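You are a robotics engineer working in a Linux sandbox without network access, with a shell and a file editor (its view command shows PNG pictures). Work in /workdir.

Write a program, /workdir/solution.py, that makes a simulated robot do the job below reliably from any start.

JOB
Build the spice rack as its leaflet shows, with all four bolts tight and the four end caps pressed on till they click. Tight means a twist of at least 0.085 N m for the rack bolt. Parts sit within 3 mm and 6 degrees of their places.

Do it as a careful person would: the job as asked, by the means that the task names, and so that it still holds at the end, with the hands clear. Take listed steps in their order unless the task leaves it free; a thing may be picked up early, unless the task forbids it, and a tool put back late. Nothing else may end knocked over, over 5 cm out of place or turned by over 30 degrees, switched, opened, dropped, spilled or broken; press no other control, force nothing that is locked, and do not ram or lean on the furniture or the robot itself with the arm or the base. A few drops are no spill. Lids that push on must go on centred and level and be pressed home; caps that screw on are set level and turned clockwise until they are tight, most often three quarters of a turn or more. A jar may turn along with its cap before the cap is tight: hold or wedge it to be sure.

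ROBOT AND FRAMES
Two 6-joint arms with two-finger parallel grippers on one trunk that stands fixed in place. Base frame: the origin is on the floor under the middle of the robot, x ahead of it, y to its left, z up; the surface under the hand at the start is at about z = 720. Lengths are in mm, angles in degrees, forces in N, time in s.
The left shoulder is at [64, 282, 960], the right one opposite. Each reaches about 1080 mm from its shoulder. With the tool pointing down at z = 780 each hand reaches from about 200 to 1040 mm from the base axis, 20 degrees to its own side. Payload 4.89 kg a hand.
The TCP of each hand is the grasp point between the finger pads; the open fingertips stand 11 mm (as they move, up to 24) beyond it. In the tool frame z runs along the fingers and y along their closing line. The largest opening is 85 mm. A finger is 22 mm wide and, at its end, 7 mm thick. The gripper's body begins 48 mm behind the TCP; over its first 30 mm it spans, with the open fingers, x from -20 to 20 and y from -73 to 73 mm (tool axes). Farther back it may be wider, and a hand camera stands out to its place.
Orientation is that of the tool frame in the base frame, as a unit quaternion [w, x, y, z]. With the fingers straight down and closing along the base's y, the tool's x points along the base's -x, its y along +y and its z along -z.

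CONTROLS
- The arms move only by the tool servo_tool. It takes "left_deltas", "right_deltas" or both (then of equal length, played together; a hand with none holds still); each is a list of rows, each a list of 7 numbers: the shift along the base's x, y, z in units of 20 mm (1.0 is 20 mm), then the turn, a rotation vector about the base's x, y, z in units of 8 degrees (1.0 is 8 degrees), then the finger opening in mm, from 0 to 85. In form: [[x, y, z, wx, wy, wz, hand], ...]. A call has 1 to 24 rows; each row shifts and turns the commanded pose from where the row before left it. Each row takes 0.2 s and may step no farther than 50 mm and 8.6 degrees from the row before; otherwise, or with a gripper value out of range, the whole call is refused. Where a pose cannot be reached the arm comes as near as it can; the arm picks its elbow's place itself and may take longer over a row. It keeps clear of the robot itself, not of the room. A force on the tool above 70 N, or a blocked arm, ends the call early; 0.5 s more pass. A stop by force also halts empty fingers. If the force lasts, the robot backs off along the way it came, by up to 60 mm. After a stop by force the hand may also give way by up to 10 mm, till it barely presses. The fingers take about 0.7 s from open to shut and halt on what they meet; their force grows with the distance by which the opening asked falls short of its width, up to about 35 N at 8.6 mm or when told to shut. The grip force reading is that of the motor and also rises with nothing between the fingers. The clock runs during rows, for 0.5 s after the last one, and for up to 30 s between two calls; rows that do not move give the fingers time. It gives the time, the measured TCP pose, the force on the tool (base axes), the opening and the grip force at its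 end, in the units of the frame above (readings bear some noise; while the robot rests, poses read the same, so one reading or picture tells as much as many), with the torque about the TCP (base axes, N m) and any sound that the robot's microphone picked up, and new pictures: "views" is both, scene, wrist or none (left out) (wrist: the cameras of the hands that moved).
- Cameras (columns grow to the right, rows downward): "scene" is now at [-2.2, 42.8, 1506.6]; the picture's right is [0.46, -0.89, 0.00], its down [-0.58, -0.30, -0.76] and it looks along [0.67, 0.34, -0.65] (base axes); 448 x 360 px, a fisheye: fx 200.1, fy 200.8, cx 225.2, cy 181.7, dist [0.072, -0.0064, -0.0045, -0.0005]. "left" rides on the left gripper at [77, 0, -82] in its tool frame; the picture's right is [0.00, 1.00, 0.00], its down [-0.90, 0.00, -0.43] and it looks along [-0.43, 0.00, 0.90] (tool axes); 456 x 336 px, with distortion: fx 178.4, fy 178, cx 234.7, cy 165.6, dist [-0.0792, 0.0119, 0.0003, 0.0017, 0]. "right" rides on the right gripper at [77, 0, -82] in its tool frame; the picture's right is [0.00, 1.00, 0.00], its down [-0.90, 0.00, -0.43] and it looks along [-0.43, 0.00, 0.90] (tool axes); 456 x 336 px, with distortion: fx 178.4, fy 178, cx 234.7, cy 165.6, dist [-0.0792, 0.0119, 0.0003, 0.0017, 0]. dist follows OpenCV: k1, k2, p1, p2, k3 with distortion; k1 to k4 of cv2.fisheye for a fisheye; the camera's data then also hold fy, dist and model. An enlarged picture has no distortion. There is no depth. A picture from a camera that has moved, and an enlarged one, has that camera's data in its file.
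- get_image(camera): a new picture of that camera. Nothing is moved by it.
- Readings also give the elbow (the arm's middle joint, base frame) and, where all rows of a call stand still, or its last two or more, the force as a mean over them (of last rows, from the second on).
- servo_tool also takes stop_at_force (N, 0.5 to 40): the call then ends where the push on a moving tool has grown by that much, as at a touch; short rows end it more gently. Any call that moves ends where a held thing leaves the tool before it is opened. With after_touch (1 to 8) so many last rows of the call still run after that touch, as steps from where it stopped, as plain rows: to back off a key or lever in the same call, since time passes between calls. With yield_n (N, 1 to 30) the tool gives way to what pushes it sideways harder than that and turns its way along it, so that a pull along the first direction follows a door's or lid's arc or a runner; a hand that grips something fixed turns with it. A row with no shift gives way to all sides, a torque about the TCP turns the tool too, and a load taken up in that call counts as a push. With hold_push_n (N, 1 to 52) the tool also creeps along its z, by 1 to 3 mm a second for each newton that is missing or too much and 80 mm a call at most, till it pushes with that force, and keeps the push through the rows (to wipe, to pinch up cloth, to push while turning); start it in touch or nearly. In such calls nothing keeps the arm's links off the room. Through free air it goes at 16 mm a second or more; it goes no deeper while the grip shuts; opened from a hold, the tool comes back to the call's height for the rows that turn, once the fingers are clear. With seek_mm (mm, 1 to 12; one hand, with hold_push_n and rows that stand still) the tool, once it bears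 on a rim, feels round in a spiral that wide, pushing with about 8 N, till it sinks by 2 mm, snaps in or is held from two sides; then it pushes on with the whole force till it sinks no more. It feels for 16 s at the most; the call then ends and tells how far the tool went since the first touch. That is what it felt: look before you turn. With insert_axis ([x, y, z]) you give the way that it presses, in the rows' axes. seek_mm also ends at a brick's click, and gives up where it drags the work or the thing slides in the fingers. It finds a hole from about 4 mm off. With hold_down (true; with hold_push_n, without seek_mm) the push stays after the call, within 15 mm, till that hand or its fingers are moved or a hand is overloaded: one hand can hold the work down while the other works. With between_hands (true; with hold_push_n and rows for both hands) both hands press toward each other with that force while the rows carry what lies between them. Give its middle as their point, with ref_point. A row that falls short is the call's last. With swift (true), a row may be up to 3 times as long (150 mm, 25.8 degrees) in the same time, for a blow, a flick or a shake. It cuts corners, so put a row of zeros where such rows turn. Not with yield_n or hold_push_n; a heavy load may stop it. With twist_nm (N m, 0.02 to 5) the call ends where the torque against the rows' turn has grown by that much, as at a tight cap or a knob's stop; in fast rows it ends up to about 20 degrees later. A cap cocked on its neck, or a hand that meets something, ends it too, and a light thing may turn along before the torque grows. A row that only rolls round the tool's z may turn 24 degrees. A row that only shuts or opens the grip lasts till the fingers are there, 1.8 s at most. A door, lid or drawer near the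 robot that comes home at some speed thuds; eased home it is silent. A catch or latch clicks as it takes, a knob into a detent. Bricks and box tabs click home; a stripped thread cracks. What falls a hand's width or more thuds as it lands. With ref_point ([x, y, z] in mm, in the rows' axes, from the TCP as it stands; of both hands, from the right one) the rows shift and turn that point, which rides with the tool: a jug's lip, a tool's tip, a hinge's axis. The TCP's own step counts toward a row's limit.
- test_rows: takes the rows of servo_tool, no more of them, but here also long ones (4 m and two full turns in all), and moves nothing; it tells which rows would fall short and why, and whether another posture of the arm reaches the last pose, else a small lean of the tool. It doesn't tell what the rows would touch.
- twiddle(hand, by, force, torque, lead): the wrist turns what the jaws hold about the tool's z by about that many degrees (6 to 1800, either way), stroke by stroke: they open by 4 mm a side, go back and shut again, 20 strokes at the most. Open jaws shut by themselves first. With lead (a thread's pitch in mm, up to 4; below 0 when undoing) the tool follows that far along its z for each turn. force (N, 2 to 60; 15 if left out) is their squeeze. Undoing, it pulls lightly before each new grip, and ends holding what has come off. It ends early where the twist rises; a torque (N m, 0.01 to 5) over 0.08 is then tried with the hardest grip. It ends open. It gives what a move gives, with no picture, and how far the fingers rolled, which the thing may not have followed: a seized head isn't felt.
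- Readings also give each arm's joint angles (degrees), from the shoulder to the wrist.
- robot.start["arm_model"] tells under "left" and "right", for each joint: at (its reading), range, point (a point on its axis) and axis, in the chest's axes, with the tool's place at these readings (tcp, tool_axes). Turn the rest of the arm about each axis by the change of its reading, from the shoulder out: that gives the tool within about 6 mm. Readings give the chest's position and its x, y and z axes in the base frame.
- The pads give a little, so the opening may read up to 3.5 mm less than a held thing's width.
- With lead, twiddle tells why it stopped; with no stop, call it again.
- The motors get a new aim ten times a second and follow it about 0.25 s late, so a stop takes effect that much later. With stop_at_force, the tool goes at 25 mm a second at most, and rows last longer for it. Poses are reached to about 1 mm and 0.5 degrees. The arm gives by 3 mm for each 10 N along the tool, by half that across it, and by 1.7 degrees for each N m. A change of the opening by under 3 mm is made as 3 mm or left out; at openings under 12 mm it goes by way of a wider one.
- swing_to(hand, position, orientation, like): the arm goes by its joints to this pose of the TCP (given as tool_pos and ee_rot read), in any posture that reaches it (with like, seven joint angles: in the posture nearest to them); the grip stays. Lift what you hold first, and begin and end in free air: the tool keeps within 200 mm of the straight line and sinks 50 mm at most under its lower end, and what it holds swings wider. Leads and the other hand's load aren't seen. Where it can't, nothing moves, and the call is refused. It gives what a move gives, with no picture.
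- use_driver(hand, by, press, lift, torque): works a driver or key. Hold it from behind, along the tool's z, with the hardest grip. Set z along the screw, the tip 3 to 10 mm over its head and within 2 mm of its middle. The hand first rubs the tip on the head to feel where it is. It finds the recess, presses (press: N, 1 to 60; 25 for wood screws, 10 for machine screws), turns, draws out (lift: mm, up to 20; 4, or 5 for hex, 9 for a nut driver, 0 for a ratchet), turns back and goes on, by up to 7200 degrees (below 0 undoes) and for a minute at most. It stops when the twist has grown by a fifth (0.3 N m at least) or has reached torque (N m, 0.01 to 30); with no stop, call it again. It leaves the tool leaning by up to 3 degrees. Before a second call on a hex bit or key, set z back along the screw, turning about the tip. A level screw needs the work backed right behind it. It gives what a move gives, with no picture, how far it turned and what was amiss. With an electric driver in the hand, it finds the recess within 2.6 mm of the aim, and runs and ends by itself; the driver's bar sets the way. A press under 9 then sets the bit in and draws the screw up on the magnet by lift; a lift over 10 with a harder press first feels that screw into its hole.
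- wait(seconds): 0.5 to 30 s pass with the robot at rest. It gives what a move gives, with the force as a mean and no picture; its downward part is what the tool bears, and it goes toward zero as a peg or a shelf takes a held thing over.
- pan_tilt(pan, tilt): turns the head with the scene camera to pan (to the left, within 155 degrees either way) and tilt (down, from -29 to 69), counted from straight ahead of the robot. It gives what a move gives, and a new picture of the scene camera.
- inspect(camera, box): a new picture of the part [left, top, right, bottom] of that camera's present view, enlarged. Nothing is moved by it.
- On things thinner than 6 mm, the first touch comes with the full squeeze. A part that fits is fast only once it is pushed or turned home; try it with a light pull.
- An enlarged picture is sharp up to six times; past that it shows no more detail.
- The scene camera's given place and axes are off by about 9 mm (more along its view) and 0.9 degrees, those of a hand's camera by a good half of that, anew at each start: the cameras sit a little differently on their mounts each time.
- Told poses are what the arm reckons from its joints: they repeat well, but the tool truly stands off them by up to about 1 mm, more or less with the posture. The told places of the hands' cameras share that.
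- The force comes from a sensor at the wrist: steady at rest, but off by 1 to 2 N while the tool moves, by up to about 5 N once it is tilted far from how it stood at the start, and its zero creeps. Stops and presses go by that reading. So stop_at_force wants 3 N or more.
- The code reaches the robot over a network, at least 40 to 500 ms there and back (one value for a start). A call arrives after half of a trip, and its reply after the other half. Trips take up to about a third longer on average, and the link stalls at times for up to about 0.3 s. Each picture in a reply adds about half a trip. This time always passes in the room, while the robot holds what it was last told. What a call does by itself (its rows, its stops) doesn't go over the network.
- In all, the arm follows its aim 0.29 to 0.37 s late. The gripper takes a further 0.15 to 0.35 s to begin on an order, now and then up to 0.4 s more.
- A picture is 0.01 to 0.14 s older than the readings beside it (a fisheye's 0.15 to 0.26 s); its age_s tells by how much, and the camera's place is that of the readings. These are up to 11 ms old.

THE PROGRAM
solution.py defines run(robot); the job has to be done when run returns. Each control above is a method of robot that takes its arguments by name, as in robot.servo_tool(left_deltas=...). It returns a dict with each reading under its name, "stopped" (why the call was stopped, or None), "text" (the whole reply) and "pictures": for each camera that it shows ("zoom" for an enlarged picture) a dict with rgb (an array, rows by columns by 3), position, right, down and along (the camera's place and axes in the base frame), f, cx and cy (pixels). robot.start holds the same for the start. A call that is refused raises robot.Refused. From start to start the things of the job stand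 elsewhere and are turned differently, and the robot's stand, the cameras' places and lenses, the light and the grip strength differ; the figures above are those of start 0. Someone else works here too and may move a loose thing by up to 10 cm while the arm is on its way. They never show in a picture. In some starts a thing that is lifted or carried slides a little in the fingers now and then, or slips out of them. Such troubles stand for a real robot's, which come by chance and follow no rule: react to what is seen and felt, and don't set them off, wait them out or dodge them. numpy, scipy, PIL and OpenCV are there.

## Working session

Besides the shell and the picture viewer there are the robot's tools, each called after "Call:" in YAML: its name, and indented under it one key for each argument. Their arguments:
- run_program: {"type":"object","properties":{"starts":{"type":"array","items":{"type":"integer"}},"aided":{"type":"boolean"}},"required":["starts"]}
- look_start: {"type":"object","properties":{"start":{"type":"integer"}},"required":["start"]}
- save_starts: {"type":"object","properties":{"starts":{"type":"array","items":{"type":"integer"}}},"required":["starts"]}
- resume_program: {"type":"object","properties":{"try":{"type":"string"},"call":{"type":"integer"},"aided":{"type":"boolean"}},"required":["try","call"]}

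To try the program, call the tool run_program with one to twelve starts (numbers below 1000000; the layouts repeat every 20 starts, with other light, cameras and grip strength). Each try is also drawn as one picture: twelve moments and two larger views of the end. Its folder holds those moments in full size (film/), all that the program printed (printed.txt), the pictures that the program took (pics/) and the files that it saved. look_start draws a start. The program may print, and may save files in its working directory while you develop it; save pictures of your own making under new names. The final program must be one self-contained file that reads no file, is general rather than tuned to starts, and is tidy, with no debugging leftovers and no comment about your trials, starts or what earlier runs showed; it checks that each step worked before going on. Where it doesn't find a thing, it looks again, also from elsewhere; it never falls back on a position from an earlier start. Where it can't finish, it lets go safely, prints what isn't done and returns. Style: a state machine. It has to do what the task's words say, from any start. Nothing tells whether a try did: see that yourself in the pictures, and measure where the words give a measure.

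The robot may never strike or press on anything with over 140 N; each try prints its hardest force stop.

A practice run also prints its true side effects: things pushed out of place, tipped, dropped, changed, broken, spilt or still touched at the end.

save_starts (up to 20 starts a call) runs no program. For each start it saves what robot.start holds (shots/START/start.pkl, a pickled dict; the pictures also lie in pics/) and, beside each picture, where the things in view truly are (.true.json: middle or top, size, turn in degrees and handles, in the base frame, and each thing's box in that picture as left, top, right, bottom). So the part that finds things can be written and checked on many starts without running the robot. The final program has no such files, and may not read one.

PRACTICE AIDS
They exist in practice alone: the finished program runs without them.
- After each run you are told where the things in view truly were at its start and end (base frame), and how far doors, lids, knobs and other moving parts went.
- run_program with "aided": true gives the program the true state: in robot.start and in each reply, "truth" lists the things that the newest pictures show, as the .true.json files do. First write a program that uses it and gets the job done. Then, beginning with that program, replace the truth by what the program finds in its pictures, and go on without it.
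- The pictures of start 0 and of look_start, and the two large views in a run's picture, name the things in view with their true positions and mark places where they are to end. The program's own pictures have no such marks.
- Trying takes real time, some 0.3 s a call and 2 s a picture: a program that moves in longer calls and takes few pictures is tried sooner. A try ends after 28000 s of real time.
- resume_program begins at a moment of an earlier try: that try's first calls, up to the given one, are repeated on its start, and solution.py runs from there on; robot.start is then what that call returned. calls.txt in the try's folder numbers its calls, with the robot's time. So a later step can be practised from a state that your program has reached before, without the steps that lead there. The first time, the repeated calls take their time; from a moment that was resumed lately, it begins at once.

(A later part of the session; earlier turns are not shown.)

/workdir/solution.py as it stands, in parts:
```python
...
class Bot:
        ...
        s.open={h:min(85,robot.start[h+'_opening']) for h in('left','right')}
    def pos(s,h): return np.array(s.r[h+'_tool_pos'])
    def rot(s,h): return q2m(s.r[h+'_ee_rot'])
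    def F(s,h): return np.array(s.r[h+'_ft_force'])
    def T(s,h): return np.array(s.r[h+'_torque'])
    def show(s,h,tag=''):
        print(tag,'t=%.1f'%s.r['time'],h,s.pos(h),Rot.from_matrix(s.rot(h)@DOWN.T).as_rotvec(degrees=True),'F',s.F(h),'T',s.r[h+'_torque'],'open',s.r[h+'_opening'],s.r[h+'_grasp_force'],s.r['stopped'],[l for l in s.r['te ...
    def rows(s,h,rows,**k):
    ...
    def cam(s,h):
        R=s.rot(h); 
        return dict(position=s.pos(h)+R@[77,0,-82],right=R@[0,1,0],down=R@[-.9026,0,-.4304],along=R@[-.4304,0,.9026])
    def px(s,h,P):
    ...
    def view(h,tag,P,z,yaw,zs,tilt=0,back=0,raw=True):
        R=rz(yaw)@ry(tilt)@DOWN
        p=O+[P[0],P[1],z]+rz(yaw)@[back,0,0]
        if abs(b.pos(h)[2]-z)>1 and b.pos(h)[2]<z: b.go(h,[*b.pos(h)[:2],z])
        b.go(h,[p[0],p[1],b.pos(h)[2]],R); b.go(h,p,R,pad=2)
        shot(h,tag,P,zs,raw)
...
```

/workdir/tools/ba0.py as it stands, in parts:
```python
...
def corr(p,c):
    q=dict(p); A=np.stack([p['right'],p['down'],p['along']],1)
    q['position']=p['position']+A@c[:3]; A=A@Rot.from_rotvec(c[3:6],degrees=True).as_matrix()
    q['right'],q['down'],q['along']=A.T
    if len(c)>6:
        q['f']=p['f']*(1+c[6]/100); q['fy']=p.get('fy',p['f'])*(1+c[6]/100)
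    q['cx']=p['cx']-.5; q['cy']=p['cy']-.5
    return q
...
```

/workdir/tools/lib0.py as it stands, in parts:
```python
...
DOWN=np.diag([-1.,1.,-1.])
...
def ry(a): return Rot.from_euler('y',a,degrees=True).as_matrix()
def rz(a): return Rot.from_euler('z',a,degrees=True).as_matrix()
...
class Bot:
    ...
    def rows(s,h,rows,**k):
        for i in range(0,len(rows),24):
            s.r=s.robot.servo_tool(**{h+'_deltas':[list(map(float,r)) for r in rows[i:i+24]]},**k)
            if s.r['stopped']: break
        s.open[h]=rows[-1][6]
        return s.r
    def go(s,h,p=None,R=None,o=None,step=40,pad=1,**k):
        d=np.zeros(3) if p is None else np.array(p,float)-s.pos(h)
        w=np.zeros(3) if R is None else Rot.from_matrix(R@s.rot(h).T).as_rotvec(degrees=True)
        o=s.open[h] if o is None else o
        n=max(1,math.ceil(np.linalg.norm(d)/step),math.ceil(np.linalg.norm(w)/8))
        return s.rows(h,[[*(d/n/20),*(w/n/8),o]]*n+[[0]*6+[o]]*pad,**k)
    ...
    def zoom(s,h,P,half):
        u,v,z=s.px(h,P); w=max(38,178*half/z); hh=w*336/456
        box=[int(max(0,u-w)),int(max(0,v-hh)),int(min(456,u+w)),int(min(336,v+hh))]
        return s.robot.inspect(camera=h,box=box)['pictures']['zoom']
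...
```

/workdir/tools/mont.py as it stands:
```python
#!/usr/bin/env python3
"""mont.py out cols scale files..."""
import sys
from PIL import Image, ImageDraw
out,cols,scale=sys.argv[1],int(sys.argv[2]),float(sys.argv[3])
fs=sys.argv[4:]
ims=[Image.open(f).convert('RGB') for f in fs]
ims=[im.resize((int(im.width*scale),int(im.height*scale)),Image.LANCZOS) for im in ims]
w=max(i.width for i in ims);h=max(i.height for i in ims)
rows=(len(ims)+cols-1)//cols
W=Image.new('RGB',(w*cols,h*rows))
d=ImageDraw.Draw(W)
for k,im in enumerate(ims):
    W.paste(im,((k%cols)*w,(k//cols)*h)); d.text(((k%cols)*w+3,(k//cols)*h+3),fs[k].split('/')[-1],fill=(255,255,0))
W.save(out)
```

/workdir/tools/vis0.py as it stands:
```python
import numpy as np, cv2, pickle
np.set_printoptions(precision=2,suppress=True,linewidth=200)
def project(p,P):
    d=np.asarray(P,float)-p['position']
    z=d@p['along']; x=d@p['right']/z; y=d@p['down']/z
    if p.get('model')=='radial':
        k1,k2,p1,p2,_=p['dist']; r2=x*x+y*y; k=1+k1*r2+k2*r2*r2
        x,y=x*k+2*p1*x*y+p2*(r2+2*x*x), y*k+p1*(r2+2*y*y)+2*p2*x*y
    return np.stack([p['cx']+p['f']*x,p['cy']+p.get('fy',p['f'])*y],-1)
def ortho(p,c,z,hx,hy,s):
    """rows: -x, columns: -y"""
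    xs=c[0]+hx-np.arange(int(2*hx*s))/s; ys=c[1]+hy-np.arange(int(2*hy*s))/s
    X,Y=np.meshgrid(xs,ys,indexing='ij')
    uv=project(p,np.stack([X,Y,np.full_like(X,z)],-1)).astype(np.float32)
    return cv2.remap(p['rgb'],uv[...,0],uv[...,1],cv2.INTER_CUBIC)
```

```bash
cd /workdir && cat > /tmp/body.py <<'EOF'
def run(robot):
    b=Bot(robot)
    O=np.array([710,80,0.])
    data=[]
    def z(h,Q,half): data.append(b.zoom(h,O+Q,half))
    b.go('left',[550,450,1050])
    h='right'
    R=rz(90)@ry(-35)@DOWN
    b.go(h,[600,-200,1000],rz(90)@DOWN)
    b.go(h,[710,-130,900],R); b.go(h,[710,-130,800],pad=2)
    z(h,[0,-139,750],80); z(h,[-45,-139,750],28); z(h,[0,-90,750],22)
    b.go(h,[570,-130,805],pad=2)
    z(h,[-140,-139,755],55); z(h,[-157,-90,755],28)
    b.go(h,[570,-130,900]); b.go(h,[580,-280,900]); b.go(h,[580,-270,800],pad=2)
    z(h,[-125,-365,750],14); z(h,[-107,-302,750],20); z(h,[-150,-240,754],25)
    b.go(h,[580,-270,900]); b.go(h,[700,-270,900],rz(0)@ry(-35)@DOWN);b.go(h,[700,-275,860],pad=2)
    z(h,[70,-335,790],80)
    b.go(h,[600,-270,950]); b.go(h,[550,-350,1000],DOWN)
    h='left'
    b.go(h,[780,230,1050],rz(90)@DOWN); b.go(h,[780,230,980],rz(90)@ry(-35)@DOWN); b.go(h,[780,230,890],pad=2)
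    z(h,[72,250,815],130); z(h,[22,250,880],35); z(h,[72,250,845],45)
    b.go(h,[780,230,1000]); b.go(h,[809,340,990],DOWN,pad=2); b.go(h,[809,340,940],DOWN,pad=2)
    z(h,[22,260,895],16); z(h,[54,260,857],16)
    pickle.dump(data,open('data.pkl','wb'))
    print(open('/workdir/tools/mont.py').read()[:20])
EOF
cat tools/lib0.py /tmp/body.py > solution.py
```

```text
(no output)
```

Call:
run_program:
  starts: [0]
  aided: true

```text
start 0: the program ran to its end; ended at 53 s after 33 calls; force stops 0; side effects: none; picture: runs/008_start0/film.png
truly, at the start (base frame, mm): bamboo slat middle [545.0, 375.0, 748.0], turned -90.0 degrees; bamboo slat middle [581.0, 375.0, 748.0], turned -90.0 degrees; bamboo slat middle [617.0, 375.0, 748.0], turned -90.0 degrees; bamboo slat middle [653.0, 375.0, 748.0], turned -90.0 degrees; bamboo slat middle [689.0, 375.0, 748.0], turned -90.0 degrees; side frame middle [782.0, 430.0, 815.0], turned -90.0 degrees; guard rod middle [690.0, -120.0, 754.0], turned 0.0 degrees; side frame middle [782.0, 340.0, 815.0], turned -90.0 degrees; guard rod middle [690.0, -160.0, 754.0], turned 0.0 degrees; upper shelf middle [570.0, 80.0, 755.0], turned -90.0 degrees; end cap middle [555.0, -222.0, 748.0], turned -90.0 degrees; end cap middle [603.0, -222.0, 748.0], turned -90.0 degrees; end cap middle [651.0, -222.0, 748.0], turned -90.0 degrees; end cap middle [699.0, -222.0, 748.0], turned -90.0 degrees; red hex key middle [780.0, -255.0, 787.0], turned 0.0 degrees; spice rack base middle [710.0, 80.0, 750.0], turned -90.0 degrees
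truly, at the end (base frame, mm): bamboo slat middle [545.0, 375.0, 748.0], turned -90.0 degrees; bamboo slat middle [581.0, 375.0, 748.0], turned -90.0 degrees; bamboo slat middle [617.0, 375.0, 748.0], turned -90.0 degrees; bamboo slat middle [653.0, 375.0, 748.0], turned -90.0 degrees; bamboo slat middle [689.0, 375.0, 748.0], turned -90.0 degrees; side frame middle [782.0, 430.0, 815.0], turned -90.0 degrees; guard rod middle [690.0, -120.0, 754.0], turned 0.0 degrees; side frame middle [782.0, 340.0, 815.0], turned -90.0 degrees; guard rod middle [690.0, -160.0, 754.0], turned 0.0 degrees; upper shelf middle [570.0, 80.0, 755.0], turned -90.0 degrees; end cap middle [555.0, -222.0, 748.0], turned -90.0 degrees; end cap middle [603.0, -222.0, 748.0], turned -90.0 degrees; end cap middle [651.0, -222.0, 748.0], turned -90.0 degrees; end cap middle [699.0, -222.0, 748.0], turned -90.0 degrees; red hex key middle [780.0, -255.0, 787.0], turned 0.0 degrees; spice rack base middle [710.0, 80.0, 750.0], turned -90.0 degrees
#!/usr/bin/env pytho
```

```bash
cd /workdir && cat > tools/grid.py <<'EOF'
import sys; sys.path.insert(0,'/workdir/tools')
from vis0 import *
from ba0 import corr
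def grid(p,org,eu,ev,ur,vr,step,size=560,gam=.6):
    """view of plane org+u*eu+v*ev; u to the right, v up"""
    s=size/(ur[1]-ur[0]); H=int((vr[1]-vr[0])*s)
    U,V=np.meshgrid(ur[0]+np.arange(size)/s,vr[1]-np.arange(H)/s)
    P=np.array(org,float)+U[...,None]*np.array(eu)+V[...,None]*np.array(ev)
    uv=project(p,P).astype(np.float32)
    im=cv2.remap(p['rgb'],uv[...,0],uv[...,1],cv2.INTER_CUBIC)
    im=(255*(im/255.)**gam).astype(np.uint8); ov=im.copy()
    us=np.arange(np.ceil(ur[0]/step)*step,ur[1],step); vs=np.arange(np.ceil(vr[0]/step)*step,vr[1],step)
    for u in us: x=int(round((u-ur[0])*s)); ov[:,x:x+1]=(255,0,0)
    for v in vs: y=int(round((vr[1]-v)*s)); ov[y:y+1]=(255,0,0)
    im=cv2.addWeighted(im,.75,ov,.25,0)
    for u in us: cv2.putText(im,'%g'%u,(int((u-ur[0])*s)-8,10),0,.35,(255,255,0))
    for v in vs: cv2.putText(im,'%g'%v,(0,int((vr[1]-v)*s)+3),0,.35,(255,255,0))
    return im
def sheet(ims,cols,out='/tmp/m.png'):
    w=max(i.shape[1] for i in ims); rows=[]
    for k in range(0,len(ims),cols):
        h=max(i.shape[0] for i in ims[k:k+cols]); R=np.zeros((h+4,(w+4)*cols,3),np.uint8)
        for j,i in enumerate(ims[k:k+cols]): R[:i.shape[0],j*(w+4):j*(w+4)+i.shape[1]]=i
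        rows.append(R)
    cv2.imwrite(out,np.vstack(rows)[...,::-1])
EOF
python3 - <<'EOF'
import sys; sys.path.insert(0,'tools')
from grid import *
D=pickle.load(open('runs/008_start0/data.pkl','rb'))
cl=np.array([-5.77,-2.05,-6.18,-.19,-.59,.28]); cr=np.array([-1.02,-.51,-6.05,.03,-.33,.18])
R=[corr(d,cr) for d in D[:9]]+[corr(d,cl) for d in D[9:]]
X,Y,Z=np.eye(3)
ims=[grid(R[1],[710,80-146.5,0],X,Z,(-70,-25),(730,775),5),
grid(R[2],[710,80-90,0],X,Z,(-20,20),(730,770),5),
grid(R[4],[570,80-90,0],X,Z,(-45,5),(738,778),5),
grid(R[3],[570,80-148.5,0],X,Z,(-50,50),(730,790),10),
grid(R[5],[585,-285,0],X,Z,(-12,12),(740,764),2),
grid(R[6],[603,-222-9.5,0],X,Z,(-16,16),(736,768),2),
grid(R[7],[690,-160,0],X,Z,(-150,-110),(740,770),5),
grid(R[9],[782,340-9.5,0],X,Z,(-90,90),(730,905),10),
grid(R[10],[782,340-9.5,0],X,Z,(-70,-25),(855,900),5),
]
sheet(ims,3)
EOF
```

```text
(no output)
```

View /tmp/m.png

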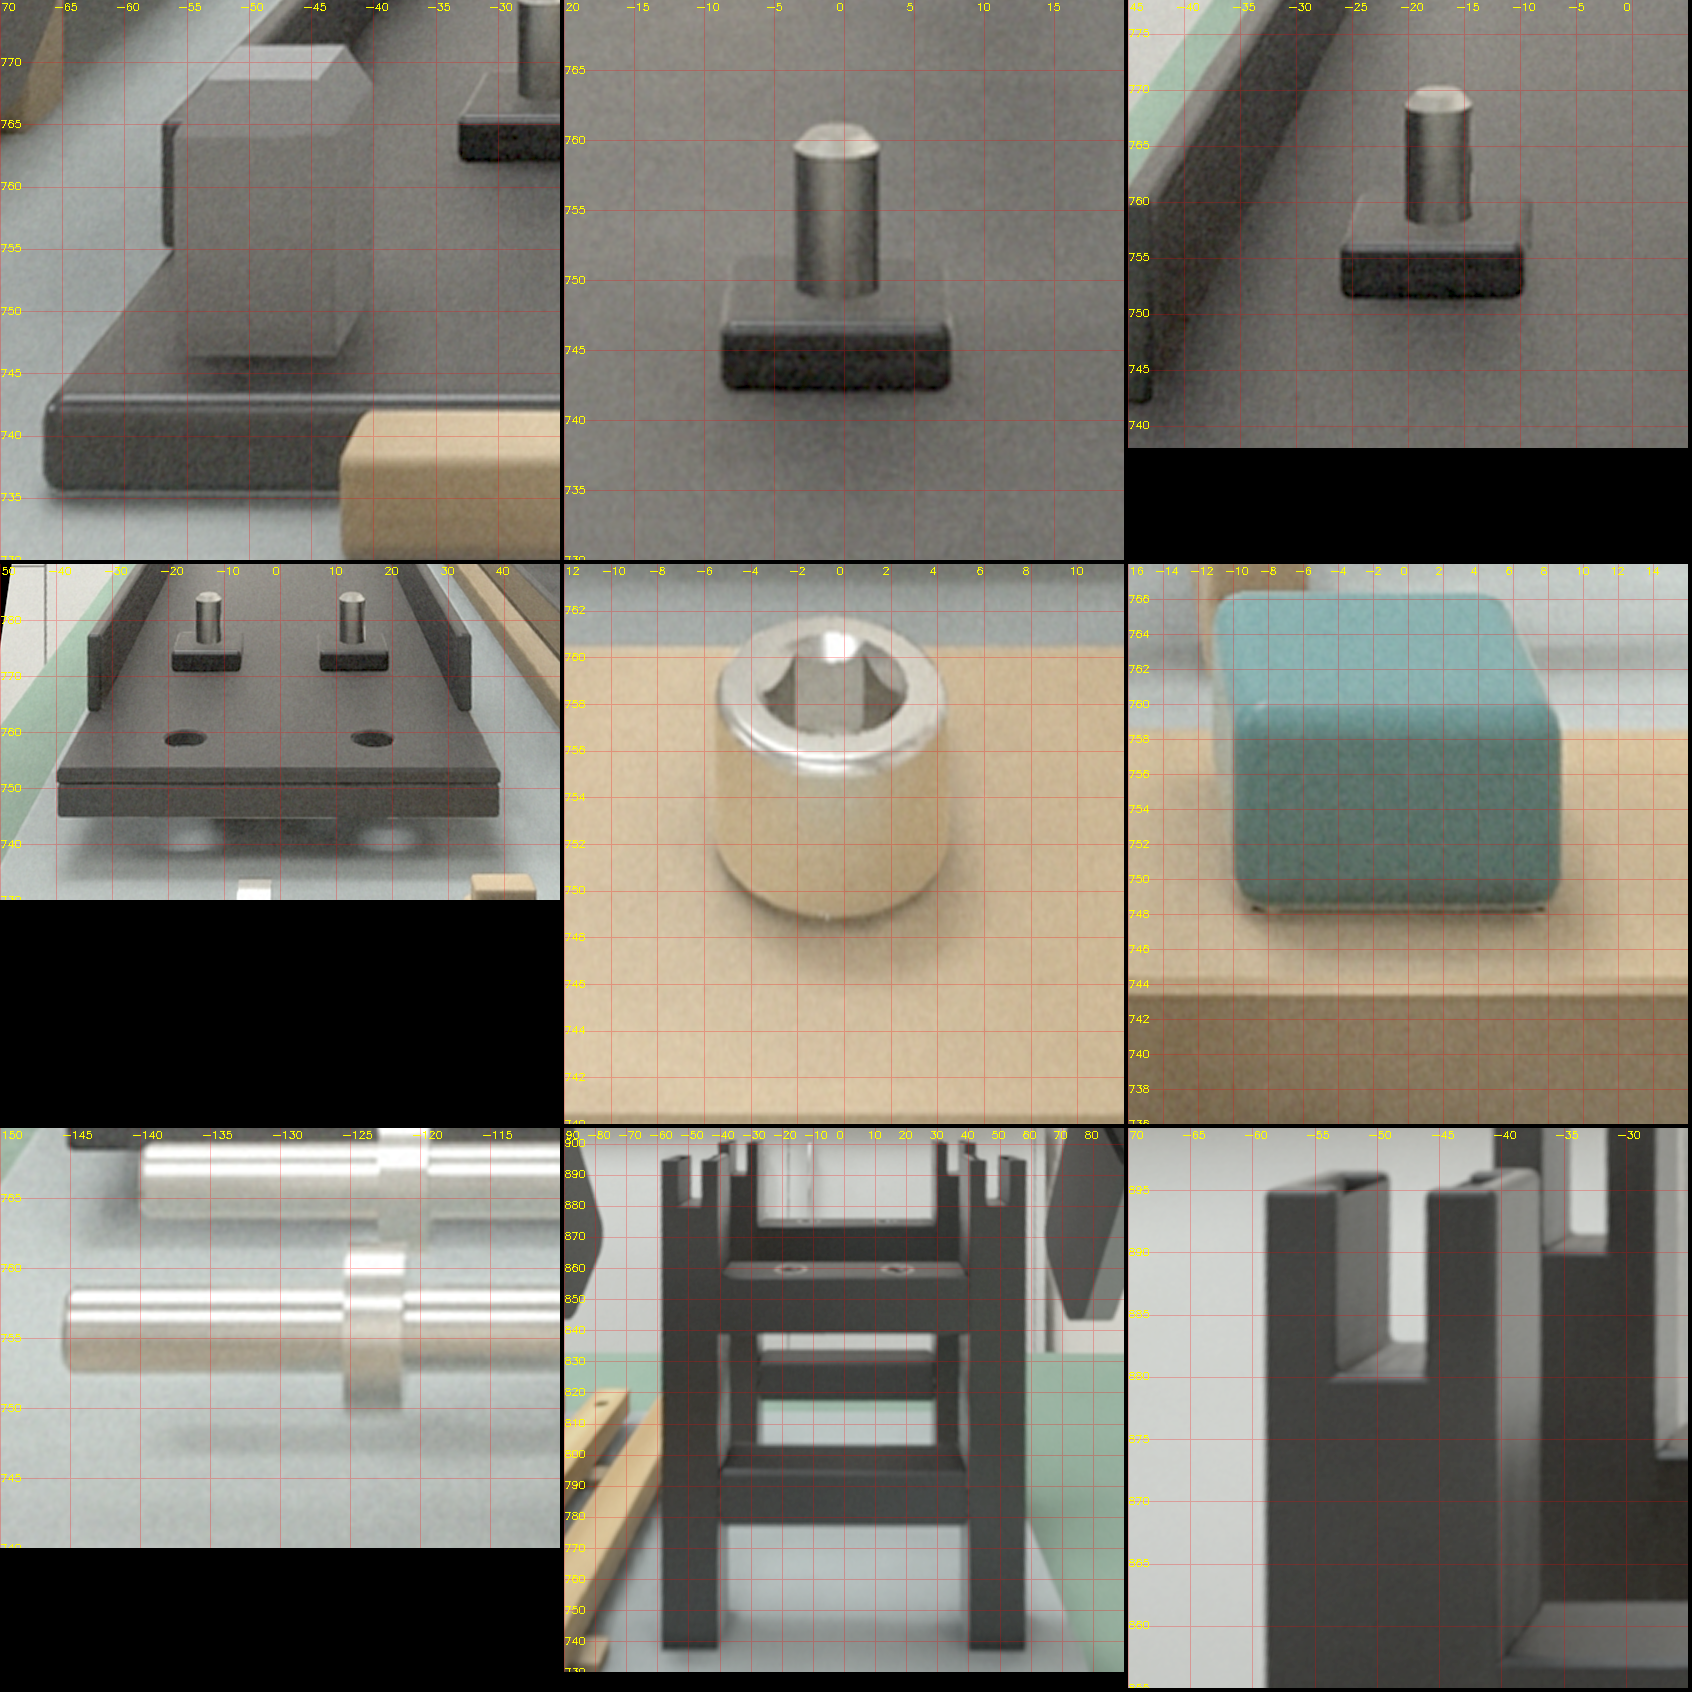

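```bash
cd /workdir && cat >> tools/grid.py <<'EOF'
import json
def load(f):
    p=json.load(open(f+'.json')); p={k:(np.array(v) if isinstance(v,list) else v) for k,v in p.items()}
    p['rgb']=cv2.imread(f+'.png')[...,::-1].copy(); return p
EOF
python3 - <<'EOF'
import sys; sys.path.insert(0,'tools')
from grid import *
D=pickle.load(open('runs/008_start0/data.pkl','rb'))
cl=np.array([-5.77,-2.05,-6.18,-.19,-.59,.28]); cr=np.array([-1.02,-.51,-6.05,.03,-.33,.18])+np.array([0,.43,.9,0,0,0])*1.2
L=lambda n:corr(load('runs/004_start0/pics/%03d_zoom'%n),cr)
X,Y,Z=np.eye(3)
ims=[grid(L(15),[710,80,765],Y,X,(-156,-116),(-70,-30),2),
grid(L(14),[710,80,743],Y,X,(-160,-70),(-70,20),5),
grid(L(18),[570,80,752],Y,X,(-155,-75),(-45,45),5),
grid(corr(D[12],cl),[782,340,895],Y,X,(-14,14),(-64,-36),2),
grid(corr(D[13],cl),[782,340,857],Y,X,(-14,14),(-32,-4),2),
grid(corr(load('runs/004_start0/pics/036_zoom'),cl),[653,375,755],Y,X,(-112,-80),(-16,16),2),
]
sheet(ims,3)
EOF
```

```text
(no output)
```

View /tmp/m.png

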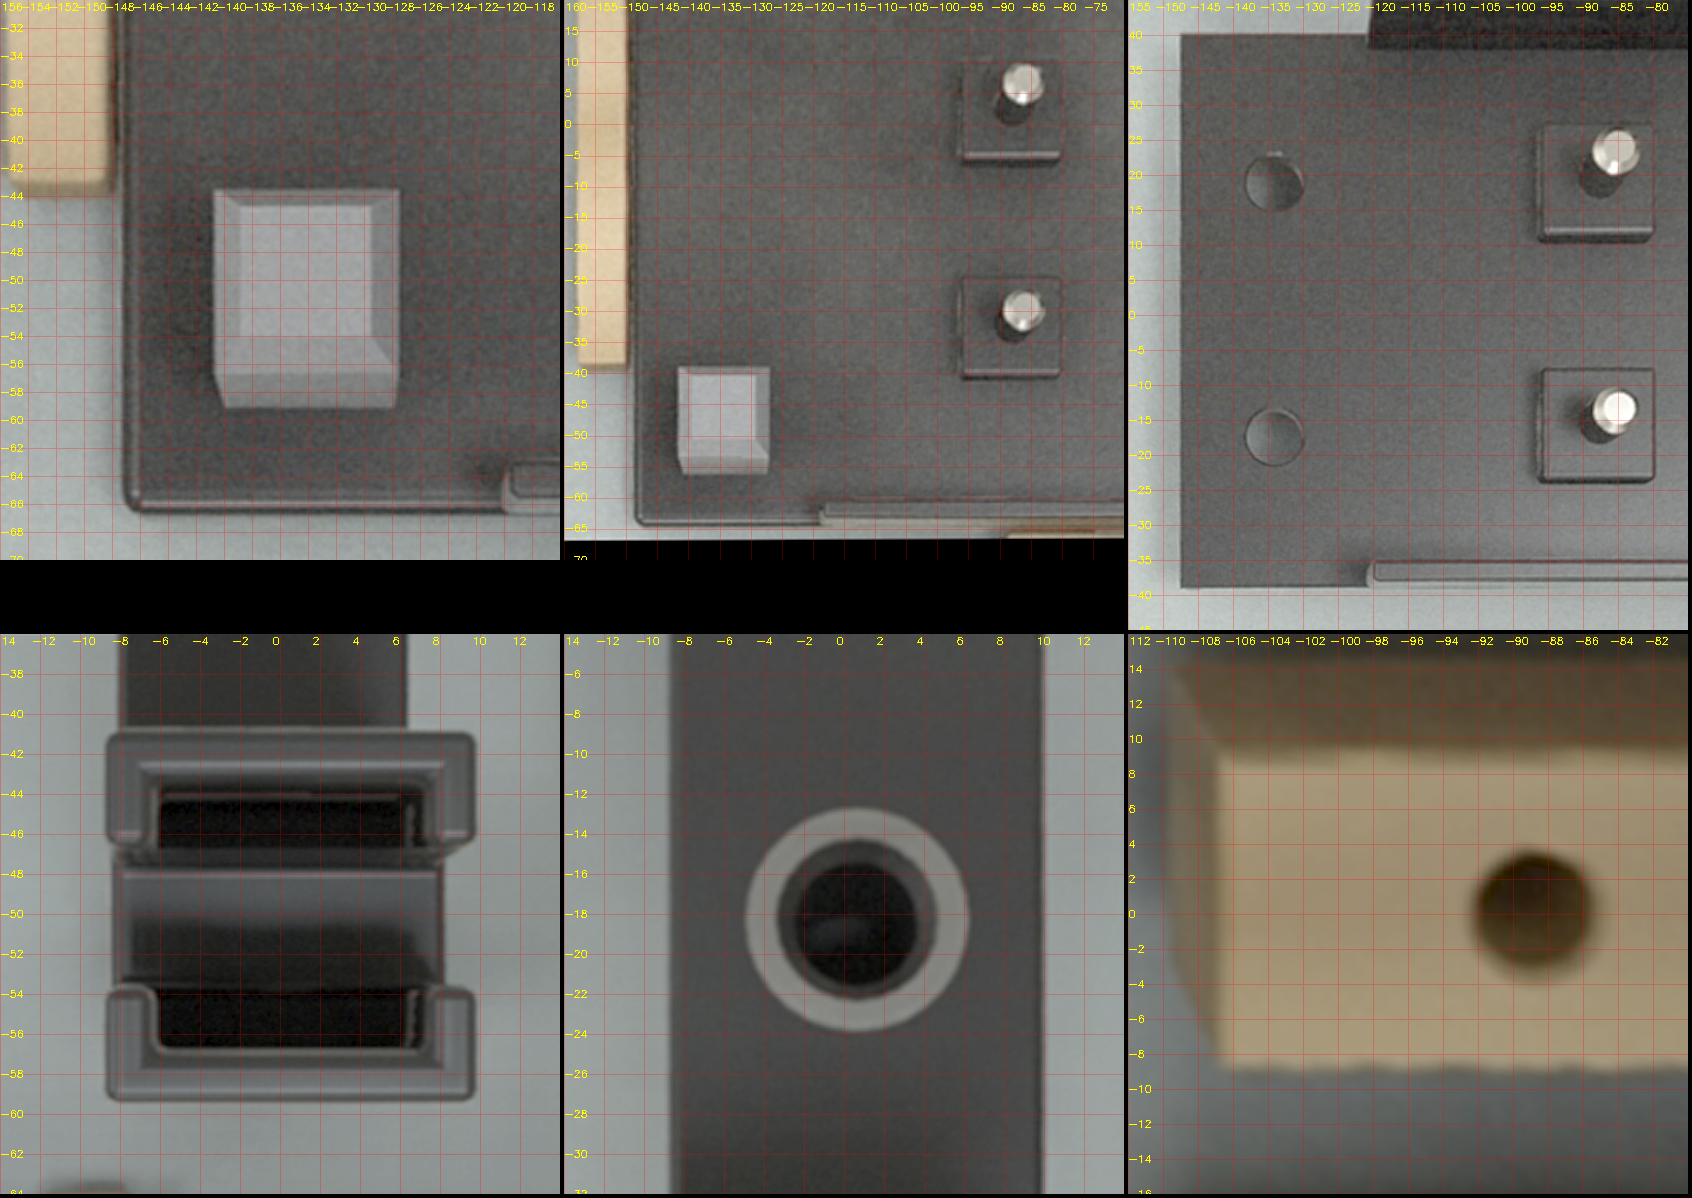

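```bash
mkdir -p /workdir/src && cd /workdir/src && cat > a_core.py <<'EOF'
import math

import cv2
import numpy as np
from scipy.optimize import least_squares
from scipy.spatial.transform import Rotation


class Trouble(Exception):
    """A step did not work; the text says what was seen or felt."""


# ---------------------------------------------------------------- geometry

def turn(vector):
    """Rotation matrix of a rotation vector in degrees."""
    return Rotation.from_rotvec(vector, degrees=True).as_matrix()


def turn_vector(matrix):
    return Rotation.from_matrix(matrix).as_rotvec(degrees=True)


def wrap(angle, period=360.0):
    return (angle + period / 2) % period - period / 2


class Pose:
    """A rigid placement: a @ b chains two of them, a(points) maps points."""

    def __init__(self, pos=(0, 0, 0), rot=None, yaw=0.0):
        self.pos = np.array(pos, float)
        self.rot = turn([0, 0, yaw]) if rot is None else np.array(rot, float)

    def __matmul__(self, other):
        return Pose(self(other.pos), self.rot @ other.rot)

    def __call__(self, points):
        return np.asarray(points, float) @ self.rot.T + self.pos

    def inverse(self):
        return Pose(-self.rot.T @ self.pos, self.rot.T)

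    def shifted(self, x=0.0, y=0.0, z=0.0):
        """Moved along the base axes."""
        return Pose(self.pos + (x, y, z), self.rot)

    def at_height(self, z):
        return Pose((self.pos[0], self.pos[1], z), self.rot)

    @property
    def yaw(self):
        """Heading of the y axis, counted from the base's y."""
        return math.degrees(math.atan2(-self.rot[0, 1], self.rot[1, 1]))


DOWN = Pose(rot=np.diag([-1.0, 1.0, -1.0]))


def hand_at(x, y, z, yaw=0.0):
    """The tool pointing straight down."""
    return Pose((x, y, z), yaw=yaw) @ DOWN


def tip_reach(opening):
    """How far the fingertips stand beyond the TCP."""
    return float(np.interp(opening, [0, 20, 40, 60, 75, 85], [24, 24, 22.7, 19.3, 15.2, 11]))


# ---------------------------------------------------------------- pictures

class View:
    """An undistorted picture with its camera, corrected by the measured mounting error."""

    def __init__(self, picture, mount=np.zeros(6)):
        self.picture = picture
        told = Pose(picture["position"], np.stack([picture[k] for k in ("right", "down", "along")], 1))
        self.camera = told @ Pose(mount[:3], turn(mount[3:]))
        self.f = picture["f"]
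        self.centre = np.array([picture["cx"], picture["cy"]]) - 0.5
        self.size = np.array(picture["rgb"].shape[1::-1])
        self.channels = {}

    def project(self, points):
        local = (np.asarray(points, float) - self.camera.pos) @ self.camera.rot
        return self.centre + self.f * local[..., :2] / np.maximum(local[..., 2:], 1.0)

    def on_level(self, pixels, z):
        """Where the rays of these pixels meet the level z."""
        flat = (np.asarray(pixels, float) - self.centre) / self.f
        rays = np.concatenate([flat, np.ones_like(flat[..., :1])], -1) @ self.camera.rot.T
        return self.camera.pos + rays * ((z - self.camera.pos[2]) / rays[..., 2:])

    def shows(self, points, margin=4):
        pixels = self.project(points)
        return np.all((pixels > margin) & (pixels < self.size - 1 - margin), -1)

    def channel(self, name):
        """One number a pixel that is high on light, wooden, teal or red things."""
        if name not in self.channels:
            r, g, b = np.moveaxis(np.sqrt(self.picture["rgb"].astype(np.float32) + 8) / 16, 2, 0)
            self.channels[name] = {"light": (r + g + b) / 3, "wood": 2 * (r - b),
                                   "teal": g + b - 2 * r, "red": 2 * (r - g)}[name]
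        return self.channels[name]

    def sample(self, name, points):
        pixels = self.project(points).astype(np.float32)
        return cv2.remap(self.channel(name), pixels[..., 0], pixels[..., 1], cv2.INTER_LINEAR,
                         borderMode=cv2.BORDER_REPLICATE)


def plane_grid(half_x, half_y, cell):
    """Points of the plane z = 0: rows run along x, columns along y."""
    nx, ny = int(round(half_x / cell)), int(round(half_y / cell))
    x, y = np.mgrid[-nx:nx + 1, -ny:ny + 1] * cell
    return np.stack([x, y, np.zeros_like(x)], -1)


def likeness(image, pattern, window, floor=0.02):
    """Correlation (-1 to 1) of a pattern within its window, damped where the image is flat."""
    weight = (window / window.sum()).astype(np.float32)
    pattern = pattern - (pattern * weight).sum()
    pattern = (pattern * weight / math.sqrt((pattern ** 2 * weight).sum())).astype(np.float32)
    image = image - image.mean()
    mean = cv2.matchTemplate(image, weight, cv2.TM_CCORR)
    spread = cv2.matchTemplate(image * image, weight, cv2.TM_CCORR) - mean ** 2
    return cv2.matchTemplate(image, pattern, cv2.TM_CCORR) / np.sqrt(np.maximum(spread, 0) + floor ** 2)


def peak(scores):
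    """Offset of the highest score from the middle, in cells, and the score."""
    index = np.array(np.unravel_index(scores.argmax(), scores.shape))
    offset = index - (np.array(scores.shape) - 1) / 2
    for axis, step in enumerate(np.eye(2, dtype=int)):
        if 0 < index[axis] < scores.shape[axis] - 1:
            low, top, high = (scores[tuple(index + k * step)] for k in (-1, 0, 1))
            offset[axis] += (low - high) / min(2 * (low - 2 * top + high), -1e-9)
    return offset, float(scores.max())


class Spot:
    """A round mark: between two radii it is higher (sign 1) or lower (-1) in a channel than around."""

    def __init__(self, channel, sign, inner, outer, window):
        self.channel, self.sign = channel, sign
        self.inner, self.outer, self.window = inner, outer, window

    def scores(self, view, pose, reach, cell):
        radius = np.linalg.norm(plane_grid(self.window, self.window, cell), axis=-1)
        pattern = np.clip((self.outer - radius) / cell + 0.5, 0, 1)
        if self.inner:
            pattern *= np.clip((radius - self.inner) / cell + 0.5, 0, 1)
        half = (round(reach / cell) + len(radius) // 2) * cell
        image = view.sample(self.channel, pose(plane_grid(half, half, cell)))
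        return likeness(image, self.sign * pattern, radius <= self.window)

    def find(self, view, pose, reach, least=0.55):
        """The mark's middle, within reach of the pose in its xy plane, or None."""
        if not view.shows(pose(plane_grid(self.outer, self.outer, self.outer))).all():
            return None
        offset, score = peak(self.scores(view, pose, reach, 0.25))
        if score < least or np.abs(offset).max() * 0.25 > reach - 0.2:
            return None
        return pose([*offset * 0.25, 0])


PIN = Spot("light", 1, 0, 2.9, 5.5)
HOLE = Spot("wood", -1, 0, 3.5, 6.5)
RING = Spot("light", 1, 4.0, 5.5, 8.0)


def search_marks(view, spot, marks, guess, reach, turns):
    """Best level pose near the guess for a set of marks of one height; gives the mean score too."""
    marks = np.array(marks, float)
    cell = 0.5 if reach <= 30 else 1.0
    span = math.ceil(np.linalg.norm(marks[:, :2], axis=1).max()) + 1
    level = guess @ Pose((0, 0, marks[0, 2]))
    scores = spot.scores(view, level, reach + span, cell)
    half = (len(scores) // 2) * cell
    scores[~view.shows(level(plane_grid(half, half, cell)))] = 0
    middle, n = len(scores) // 2, int(reach / cell)
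    best = (-1.0, guess)
    for angle in np.arange(-turns, turns + 0.01, math.degrees(cell / span)):
        cells = np.rint(Pose(yaw=angle)(marks)[:, :2] / cell).astype(int) + middle
        total = sum(scores[i - n:i + n + 1, j - n:j + n + 1] for i, j in cells) / len(marks)
        if total.max() > best[0]:
            offset, score = peak(total)
            best = (score, guess @ Pose((*offset * cell, 0), yaw=angle))
    return best[1], best[0]


def sightings(view, spot, marks, pose, reach=2.0):
    """Pairs of a mark and where it is seen, for the marks that are seen."""
    seen = [(mark, spot.find(view, pose @ Pose(mark), reach)) for mark in marks]
    return [(np.array(mark, float), point) for mark, point in seen if point is not None]


def fit_marks(pairs, pose):
    """The pose, shifted and turned on its level, that lays the marks on their sightings."""
    marks, points = (np.array(side) for side in zip(*pairs))

    def misses(v):
        return ((pose @ Pose((v[0], v[1], 0), yaw=v[2]))(marks) - points)[:, :2].ravel()

    v = least_squares(lambda v: np.r_[misses(v), 0.01 * v], np.zeros(3), loss="soft_l1", f_scale=0.3).x
    return pose @ Pose((v[0], v[1], 0), yaw=v[2]), float(np.sqrt(np.mean(misses(v) ** 2)))


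# ---------------------------------------------------------------- arms

CAMERA_IN_TOOL = Pose((77, 0, -82), [[0, -0.9026, -0.4304], [1, 0, 0], [0, -0.4304, 0.9026]])


class Arm:
    """One arm with its gripper and camera. It keeps track of the pose that it has commanded."""

    def __init__(self, robot, side):
        self.robot, self.side = robot, side
        self.reply = robot.start
        self.lens = robot.start["pictures"][side] if "pictures" in robot.start and side in robot.start["pictures"] else None
        self.aim = self.pose
        self.grip = min(85.0, self.read("opening"))
        self.mount = np.zeros(6)

    def read(self, name):
        return self.reply[f"{self.side}_{name}"]

    @property
    def pose(self):
        w, x, y, z = self.read("ee_rot")
        return Pose(self.read("tool_pos"), Rotation.from_quat([x, y, z, w]).as_matrix())

    @property
    def force(self):
        return np.array(self.read("ft_force"))

    def play(self, poses, **options):
        """Go through these poses, one a row. Gives the reason of a stop, or None."""
        for first in range(0, len(poses), 24):
            rows = []
            for pose in poses[first:first + 24]:
                rows.append([*(pose.pos - self.aim.pos) / 20, *turn_vector(pose.rot @ self.aim.rot.T) / 8, self.grip])
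                self.aim = pose
            self.reply = self.robot.servo_tool(**{f"{self.side}_deltas": np.array(rows).tolist()}, **options)
            if self.reply["stopped"] or "hold_push_n" in options:
                self.aim = self.pose
            if self.reply["stopped"]:
                return self.reply["stopped"]
        return None

    def line(self, targets, step):
        """Poses along straight lines; the wrist turns through yaw 0, never through 180."""
        poses, last = [], self.aim
        for target in targets:
            ends = [np.r_[p.pos, p.yaw, turn_vector(p.rot @ hand_at(0, 0, 0, p.yaw).rot.T)] for p in (last, target)]
            change = ends[1] - ends[0]
            count = max(1, math.ceil(np.linalg.norm(change[:3]) / step), math.ceil(np.linalg.norm(change[3:]) / 8))
            for k in range(1, count + 1):
                v = ends[0] + change * k / count
                poses.append(Pose(v[:3], turn(v[4:]) @ hand_at(0, 0, 0, v[3]).rot))
            last = target
        return poses

    def move(self, *targets, step=40.0, grip=None):
        """A move through free air."""
        if grip is not None:
            self.grip = grip
        stop = self.play(self.line(targets, step) + [targets[-1]])
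        if stop:
            raise Trouble(f"a move was cut short: {stop}")
        if np.linalg.norm(self.pose.pos - targets[-1].pos) > 5:
            self.aim = self.pose
            raise Trouble(f"the {self.side} arm does not reach {np.round(targets[-1].pos)}")

    def travel(self, target, height, grip=None):
        """Up to the height, across and down to the target."""
        height = max(height, target.pos[2])
        self.move(self.aim.at_height(max(height, self.aim.pos[2])), target.at_height(height), target, grip=grip)

    def settle(self, target, within=0.3, lever=0.0):
        """Come to the target anew till the readings agree; the arm ignores very small orders."""
        trim = np.zeros(3)
        for _ in range(6):
            miss = target.pos - self.pose.pos
            twist = wrap(target.yaw - self.pose.yaw)
            if np.linalg.norm(miss[:2]) <= within and abs(math.radians(twist)) * lever <= within:
                break
            trim += 0.6 * miss
            aim = target.shifted(*trim)
            away = Pose(aim.pos + (0, 0, 3), turn([0, 0, 1.2 if lever else 0]) @ aim.rot)
            self.move(away, aim)

    def set_grip(self, opening):
        self.grip = opening
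        self.play([self.aim])
        return self.read("opening")

    def feel(self, target, force, step=1.5):
        """Go slowly toward the target; true if something pushed back by that force on the way."""
        return self.play(self.line([target], step), stop_at_force=force) is not None

    def look(self, points, margin=12.0):
        """An enlarged picture of the region around these points."""
        camera = self.pose @ CAMERA_IN_TOOL @ Pose(self.mount[:3], turn(self.mount[3:]))
        around = np.reshape(points, (-1, 1, 3)) + plane_grid(margin, margin, margin).reshape(-1, 3)
        local = camera.inverse()(around.reshape(-1, 3))
        flat = np.clip(local[:, :2] / np.maximum(local[:, 2:], 1.0), -1.6, 1.6)
        r2 = (flat ** 2).sum(1, keepdims=True)
        pixels = np.array([234.7, 165.6]) + 178.2 * flat * (1 - 0.0792 * r2 + 0.0119 * r2 ** 2)
        size = np.array([456, 336])
        low, high = np.clip(pixels.min(0), 0, size), np.clip(pixels.max(0), 0, size)
        extent = size * np.clip(((high - low) / size).max(), 1 / 6, 1)
        low = np.clip((low + high - extent) / 2, 0, size - extent)
        box = [int(round(v)) for v in (*low, *(low + extent))]
        self.reply = self.robot.inspect(camera=self.side, box=box)
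        return View(self.reply["pictures"]["zoom"], self.mount)
EOF
cat > b_exp.py <<'EOF'
import pickle
np.set_printoptions(precision=2,suppress=True,linewidth=200)
BASE_PINS=[(x,y,23.3) for x in(-34,0,34) for y in(-90,90)]
SHELF_PINS=[(x,y,15.3) for x in(-17,17) for y in(-90,90)]
SLAT_HOLES=[(0,-90,0),(0,90,0)]
RINGS=[(-18,0,0),(18,0,0)]
LOG=open('log.txt','w')
def log(*a): print(*a,file=LOG,flush=True)
def note(arm,tag):
    r=arm.reply
    log(tag,'t=%.0f'%r['time'],arm.pose.pos,'yaw %.2f'%arm.pose.yaw,'F',arm.force,'T',arm.read('torque'),'o',arm.read('opening'),arm.read('grasp_force'),[l[:150] for l in r['text'].split('\n') if not l.startswith(('left','right','time','chest','head'))])
def fmt(p): return '%s yaw %.2f'%(p.pos,p.yaw)

def calibrate(arm,base):
    arm.travel(base@hand_at(0,0,200,0),base.pos[2]+260,grip=20)
    arm.move(base@hand_at(0,0,8+24+10,0))
    if not arm.feel(base@hand_at(0,0,8+24-10,0),4): raise Trouble('no touch')
    note(arm,'touch')
    base=base.at_height(arm.pose.pos[2]-24-8)
    arm.move(base@hand_at(0,0,80,0),grip=85)
    seen=[]; views=[]
    for z,yaw in((210,0),(210,-90),(75,-90),(75,0),(75,90),(210,90)):
        arm.move(base@hand_at(0,0,z,yaw))
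        marks=[m for m in BASE_PINS if z>100 or m[1]*yaw<=0]
        v=arm.look(base(marks),20)
        p,s=search_marks(v,PIN,marks,base,16,2 if len(marks)>3 else 0)
        pairs=sightings(v,PIN,marks,p)
        log('cal',z,yaw,s,len(pairs))
        seen.append((v.picture,np.array([m for m,_ in pairs]),v.project([q for _,q in pairs])))
    def res(x):
        b=base@Pose((x[6],x[7],0),yaw=x[8])
        return np.concatenate([(View(pic,x[:6]).on_level(uv,b(m)[0,2])-b(m))[:,:2].ravel() for pic,m,uv in seen]+[x[:6]*.01])
    s=least_squares(res,np.zeros(9),loss='soft_l1',f_scale=.3)
    arm.mount=s.x[:6]
    base=base@Pose((s.x[6],s.x[7],0),yaw=s.x[8])
    log('mount',arm.mount,'rms',np.sqrt((s.fun**2).mean()),fmt(base))
    return base

def locate(arm,spot,marks,guess,reach=10,turns=3):
    v=arm.look(guess(marks),reach+8)
    p,s=search_marks(v,spot,marks,guess,reach,turns)
    pairs=sightings(v,spot,marks,p)
    p,rms=fit_marks(pairs,p)
    log('  located',fmt(p),'score %.2f n %d rms %.2f'%(s,len(pairs),rms))
    return p
def truth(arm,name):
    log('   truth',[(t['centre'],t['yaw'],t['tilt']) for t in arm.reply.get('truth',[]) if t['name']==name])

def slat(L,stock,seat,Z):
    L.travel(stock@hand_at(0,10,170,90),Z,grip=27)
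    p=locate(L,HOLE,SLAT_HOLES,stock)
    g=hand_at(0,0,24-8,90)
    L.move(p@Pose((0,0,12))@g); L.settle(p@Pose((0,0,12))@g,.5,90)
    L.feel(p@g,6,4); note(L,'at slat')
    L.set_grip(0); note(L,'gripped')
    held=L.pose.inverse()@p
    L.move(L.aim.shifted(z=25),step=10)
    L.travel(seat@Pose((0,0,20))@g,Z); note(L,'over')
    exp=L.pose@held
    v=L.look(exp([(0,-90,0)]),25); truth(L,'bamboo slat')
    q=HOLE.find(v,exp@Pose((0,-90,0)),10)
    log('  in hand',exp.inverse()(q),'held',held.pos,held.yaw)
    dy=exp.inverse()(q)+[0,90,0]
    tool=seat@Pose((0,-dy[1],0))@g
    L.move(tool.shifted(z=14)); L.settle(tool.shifted(z=14),.3,90); note(L,'settled'); log('  want',fmt(tool))
    L.feel(tool.shifted(z=-3),6); note(L,'down')
    L.set_grip(25); note(L,'open')
    L.move(L.aim.shifted(z=20),step=10)

def frame(L,stock,seat,Z):
    L.travel(stock@hand_at(60,0,90,0),Z,grip=40)
    p=locate(L,RING,RINGS,stock)
    g=hand_at(0,0,24-17,0)
    L.move(p@Pose((0,0,70))@g,p@Pose((0,0,22))@g); L.settle(p@Pose((0,0,22))@g,.5,50)
    L.feel(p@g,6,4); note(L,'at frame')
    L.set_grip(0); note(L,'gripped')
    held=L.pose.inverse()@p
    L.move(L.aim.shifted(z=25),step=10)
    exp=L.pose@held
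    v=L.look(exp([(18,0,0),(-50,0,38),(-60,0,-122)]),12)
    L.travel(seat@Pose((0,0,35))@g,seat.pos[2]+60); note(L,'over')
    exp=L.pose@held
    v=L.look(exp([(18,0,0),(-50,0,38),(-60,0,-122)]),12); truth(L,'side frame')
    q=RING.find(v,exp@Pose((18,0,0)),6)
    log('  in hand',None if q is None else exp.inverse()(q),'held',held.pos,held.yaw)
    tool=seat@Pose((-(exp.inverse()(L.pose.pos))[0]*-1,0,0))@g
    L.move(tool.shifted(z=25)); L.settle(tool.shifted(z=25),.3,50); note(L,'settled'); log('  want',fmt(tool))
    L.feel(tool.shifted(z=-3),8); note(L,'down')
    if L.pose.pos[2]>tool.pos[2]+1:
        L.feel(tool.shifted(z=-6),25); note(L,'down2')
    L.set_grip(40); note(L,'open')
    L.move(L.aim.shifted(z=70),step=20)

def shelf(L,stock,seat,Z):
    L.travel(stock@hand_at(0,10,190,90),Z,grip=85)
    p=locate(L,PIN,SHELF_PINS,stock)
    g=hand_at(0,0,13.5-2,90)
    L.move(p@Pose((0,0,22))@g); L.settle(p@Pose((0,0,22))@g,.5,90)
    L.feel(p@g,6,4); note(L,'at shelf')
    L.set_grip(0); note(L,'gripped')
    held=L.pose.inverse()@p
    L.move(L.aim.shifted(z=25),step=10)
    L.travel(seat@Pose((0,0,55))@g,Z); note(L,'over')
    exp=L.pose@held
    v=L.look(exp([(17,-90,15),(-17,-90,15)]),25); truth(L,'upper shelf')
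    pairs=sightings(v,PIN,SHELF_PINS[::2],exp,5)
    log('  in hand',[exp.inverse()(q) for _,q in pairs],'held',held.pos,held.yaw)
    d=np.mean([exp.inverse()(q)-m for m,q in pairs],0)+exp.inverse()(L.pose.pos)*-1
    tool=seat@Pose((0,-d[1],0))@g
    L.move(tool.shifted(z=48)); L.settle(tool.shifted(z=48),.3,135); note(L,'settled'); log('  want',fmt(tool))
    L.feel(tool.shifted(z=-3),6); note(L,'down')
    L.set_grip(85); note(L,'open')
    L.move(L.aim.shifted(z=70),step=20)

def run(robot):
    u=[t for t in robot.start['truth'] if t['name']=='upper shelf'][0]['centre']
    base=Pose((u[0]+140,u[1],735))
    L,R=Arm(robot,'left'),Arm(robot,'right')
    R.move(hand_at(450,-480,1050))
    base=calibrate(L,base); Z=base.pos[2]+215
    for i,x in enumerate((34,0,-34)):
        slat(L,base@Pose((-165+36*i,295,20)),base@Pose((x,0,27)),Z)
    L.travel(base@hand_at(0,10,210,90),Z,grip=85)
    b2=locate(L,HOLE,[(x,y,27) for x,y,_ in BASE_PINS],base); truth(L,'bamboo slat')
    fr=[]
    for y0,y in((260,-135),(350,135)):
        frame(L,base@Pose((72,y0,122)),base@Pose((0,y,130)),Z+20)
        L.travel(base@hand_at(60,y,220,0),Z+20)
        fr.append(locate(L,RING,RINGS,base@Pose((0,y,130)))); truth(L,'side frame')
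    shelf(L,base@Pose((-140,0,17)),base@Pose((0,0,133)),Z+20)
    L.travel(base@hand_at(0,10,320,90),Z,grip=85)
    sh=locate(L,PIN,SHELF_PINS,base@Pose((0,0,133))); truth(L,'upper shelf')
    L.travel(hand_at(450,480,1050),1050)
    pickle.dump(dict(base=(base.pos,base.rot),mount=L.mount),open('state.pkl','wb'))
EOF
cat a_core.py b_exp.py > ../solution.py
```

```text
(no output)
```

Call:
run_program:
  starts: [0]
  aided: true

```text
start 0: the program crashed; ended at 37 s after 19 calls; force stops 0; side effects: none; picture: runs/009_start0/film.png
truly, at the start (base frame, mm): bamboo slat middle [545.0, 375.0, 748.0], turned -90.0 degrees; bamboo slat middle [581.0, 375.0, 748.0], turned -90.0 degrees; bamboo slat middle [617.0, 375.0, 748.0], turned -90.0 degrees; bamboo slat middle [653.0, 375.0, 748.0], turned -90.0 degrees; bamboo slat middle [689.0, 375.0, 748.0], turned -90.0 degrees; side frame middle [782.0, 430.0, 815.0], turned -90.0 degrees; guard rod middle [690.0, -120.0, 754.0], turned 0.0 degrees; side frame middle [782.0, 340.0, 815.0], turned -90.0 degrees; guard rod middle [690.0, -160.0, 754.0], turned 0.0 degrees; upper shelf middle [570.0, 80.0, 755.0], turned -90.0 degrees; end cap middle [555.0, -222.0, 748.0], turned -90.0 degrees; end cap middle [603.0, -222.0, 748.0], turned -90.0 degrees; end cap middle [651.0, -222.0, 748.0], turned -90.0 degrees; end cap middle [699.0, -222.0, 748.0], turned -90.0 degrees; red hex key middle [780.0, -255.0, 787.0], turned 0.0 degrees; spice rack base middle [710.0, 80.0, 750.0], turned -90.0 degrees
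truly, at the end (base frame, mm): bamboo slat middle [545.0, 375.0, 748.0], turned -90.0 degrees; bamboo slat middle [581.0, 375.0, 748.0], turned -90.0 degrees; bamboo slat middle [617.0, 375.0, 748.0], turned -90.0 degrees; bamboo slat middle [653.0, 375.0, 748.0], turned -90.0 degrees; bamboo slat middle [689.0, 375.0, 748.0], turned -90.0 degrees; side frame middle [782.0, 430.0, 815.0], turned -90.0 degrees; guard rod middle [690.0, -120.0, 754.0], turned 0.0 degrees; side frame middle [782.0, 340.0, 815.0], turned -90.0 degrees; guard rod middle [690.0, -160.0, 754.0], turned 0.0 degrees; upper shelf middle [570.0, 80.0, 755.0], turned -90.0 degrees; end cap middle [555.0, -222.0, 748.0], turned -90.0 degrees; end cap middle [603.0, -222.0, 748.0], turned -90.0 degrees; end cap middle [651.0, -222.0, 748.0], turned -90.0 degrees; end cap middle [699.0, -222.0, 748.0], turned -90.0 degrees; spice rack base middle [710.0, 80.0, 750.0], turned -90.0 degrees; spice rack board middle [690.0, 80.0, 747.0], turned -90.0 degrees
Traceback (most recent call last):
  File "solution.py", line 438, in run
    slat(L,base@Pose((-165+36*i,295,20)),base@Pose((x,0,27)),Z)
    ~~~~^^^^^^^^^^^^^^^^^^^^^^^^^^^^^^^^^^^^^^^^^^^^^^^^^^^^^^^
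  File "solution.py", line 367, in slat
    p=locate(L,HOLE,SLAT_HOLES,stock)
  File "solution.py", line 359, in locate
    p,rms=fit_marks(pairs,p)
          ~~~~~~~~~^^^^^^^^^
  File "solution.py", line 200, in fit_marks
    marks, points = (np.array(side) for side in zip(*pairs))
    ^^^^^^^^^^^^^
ValueError: not enough values to unpack (expected 2, got 0)
```

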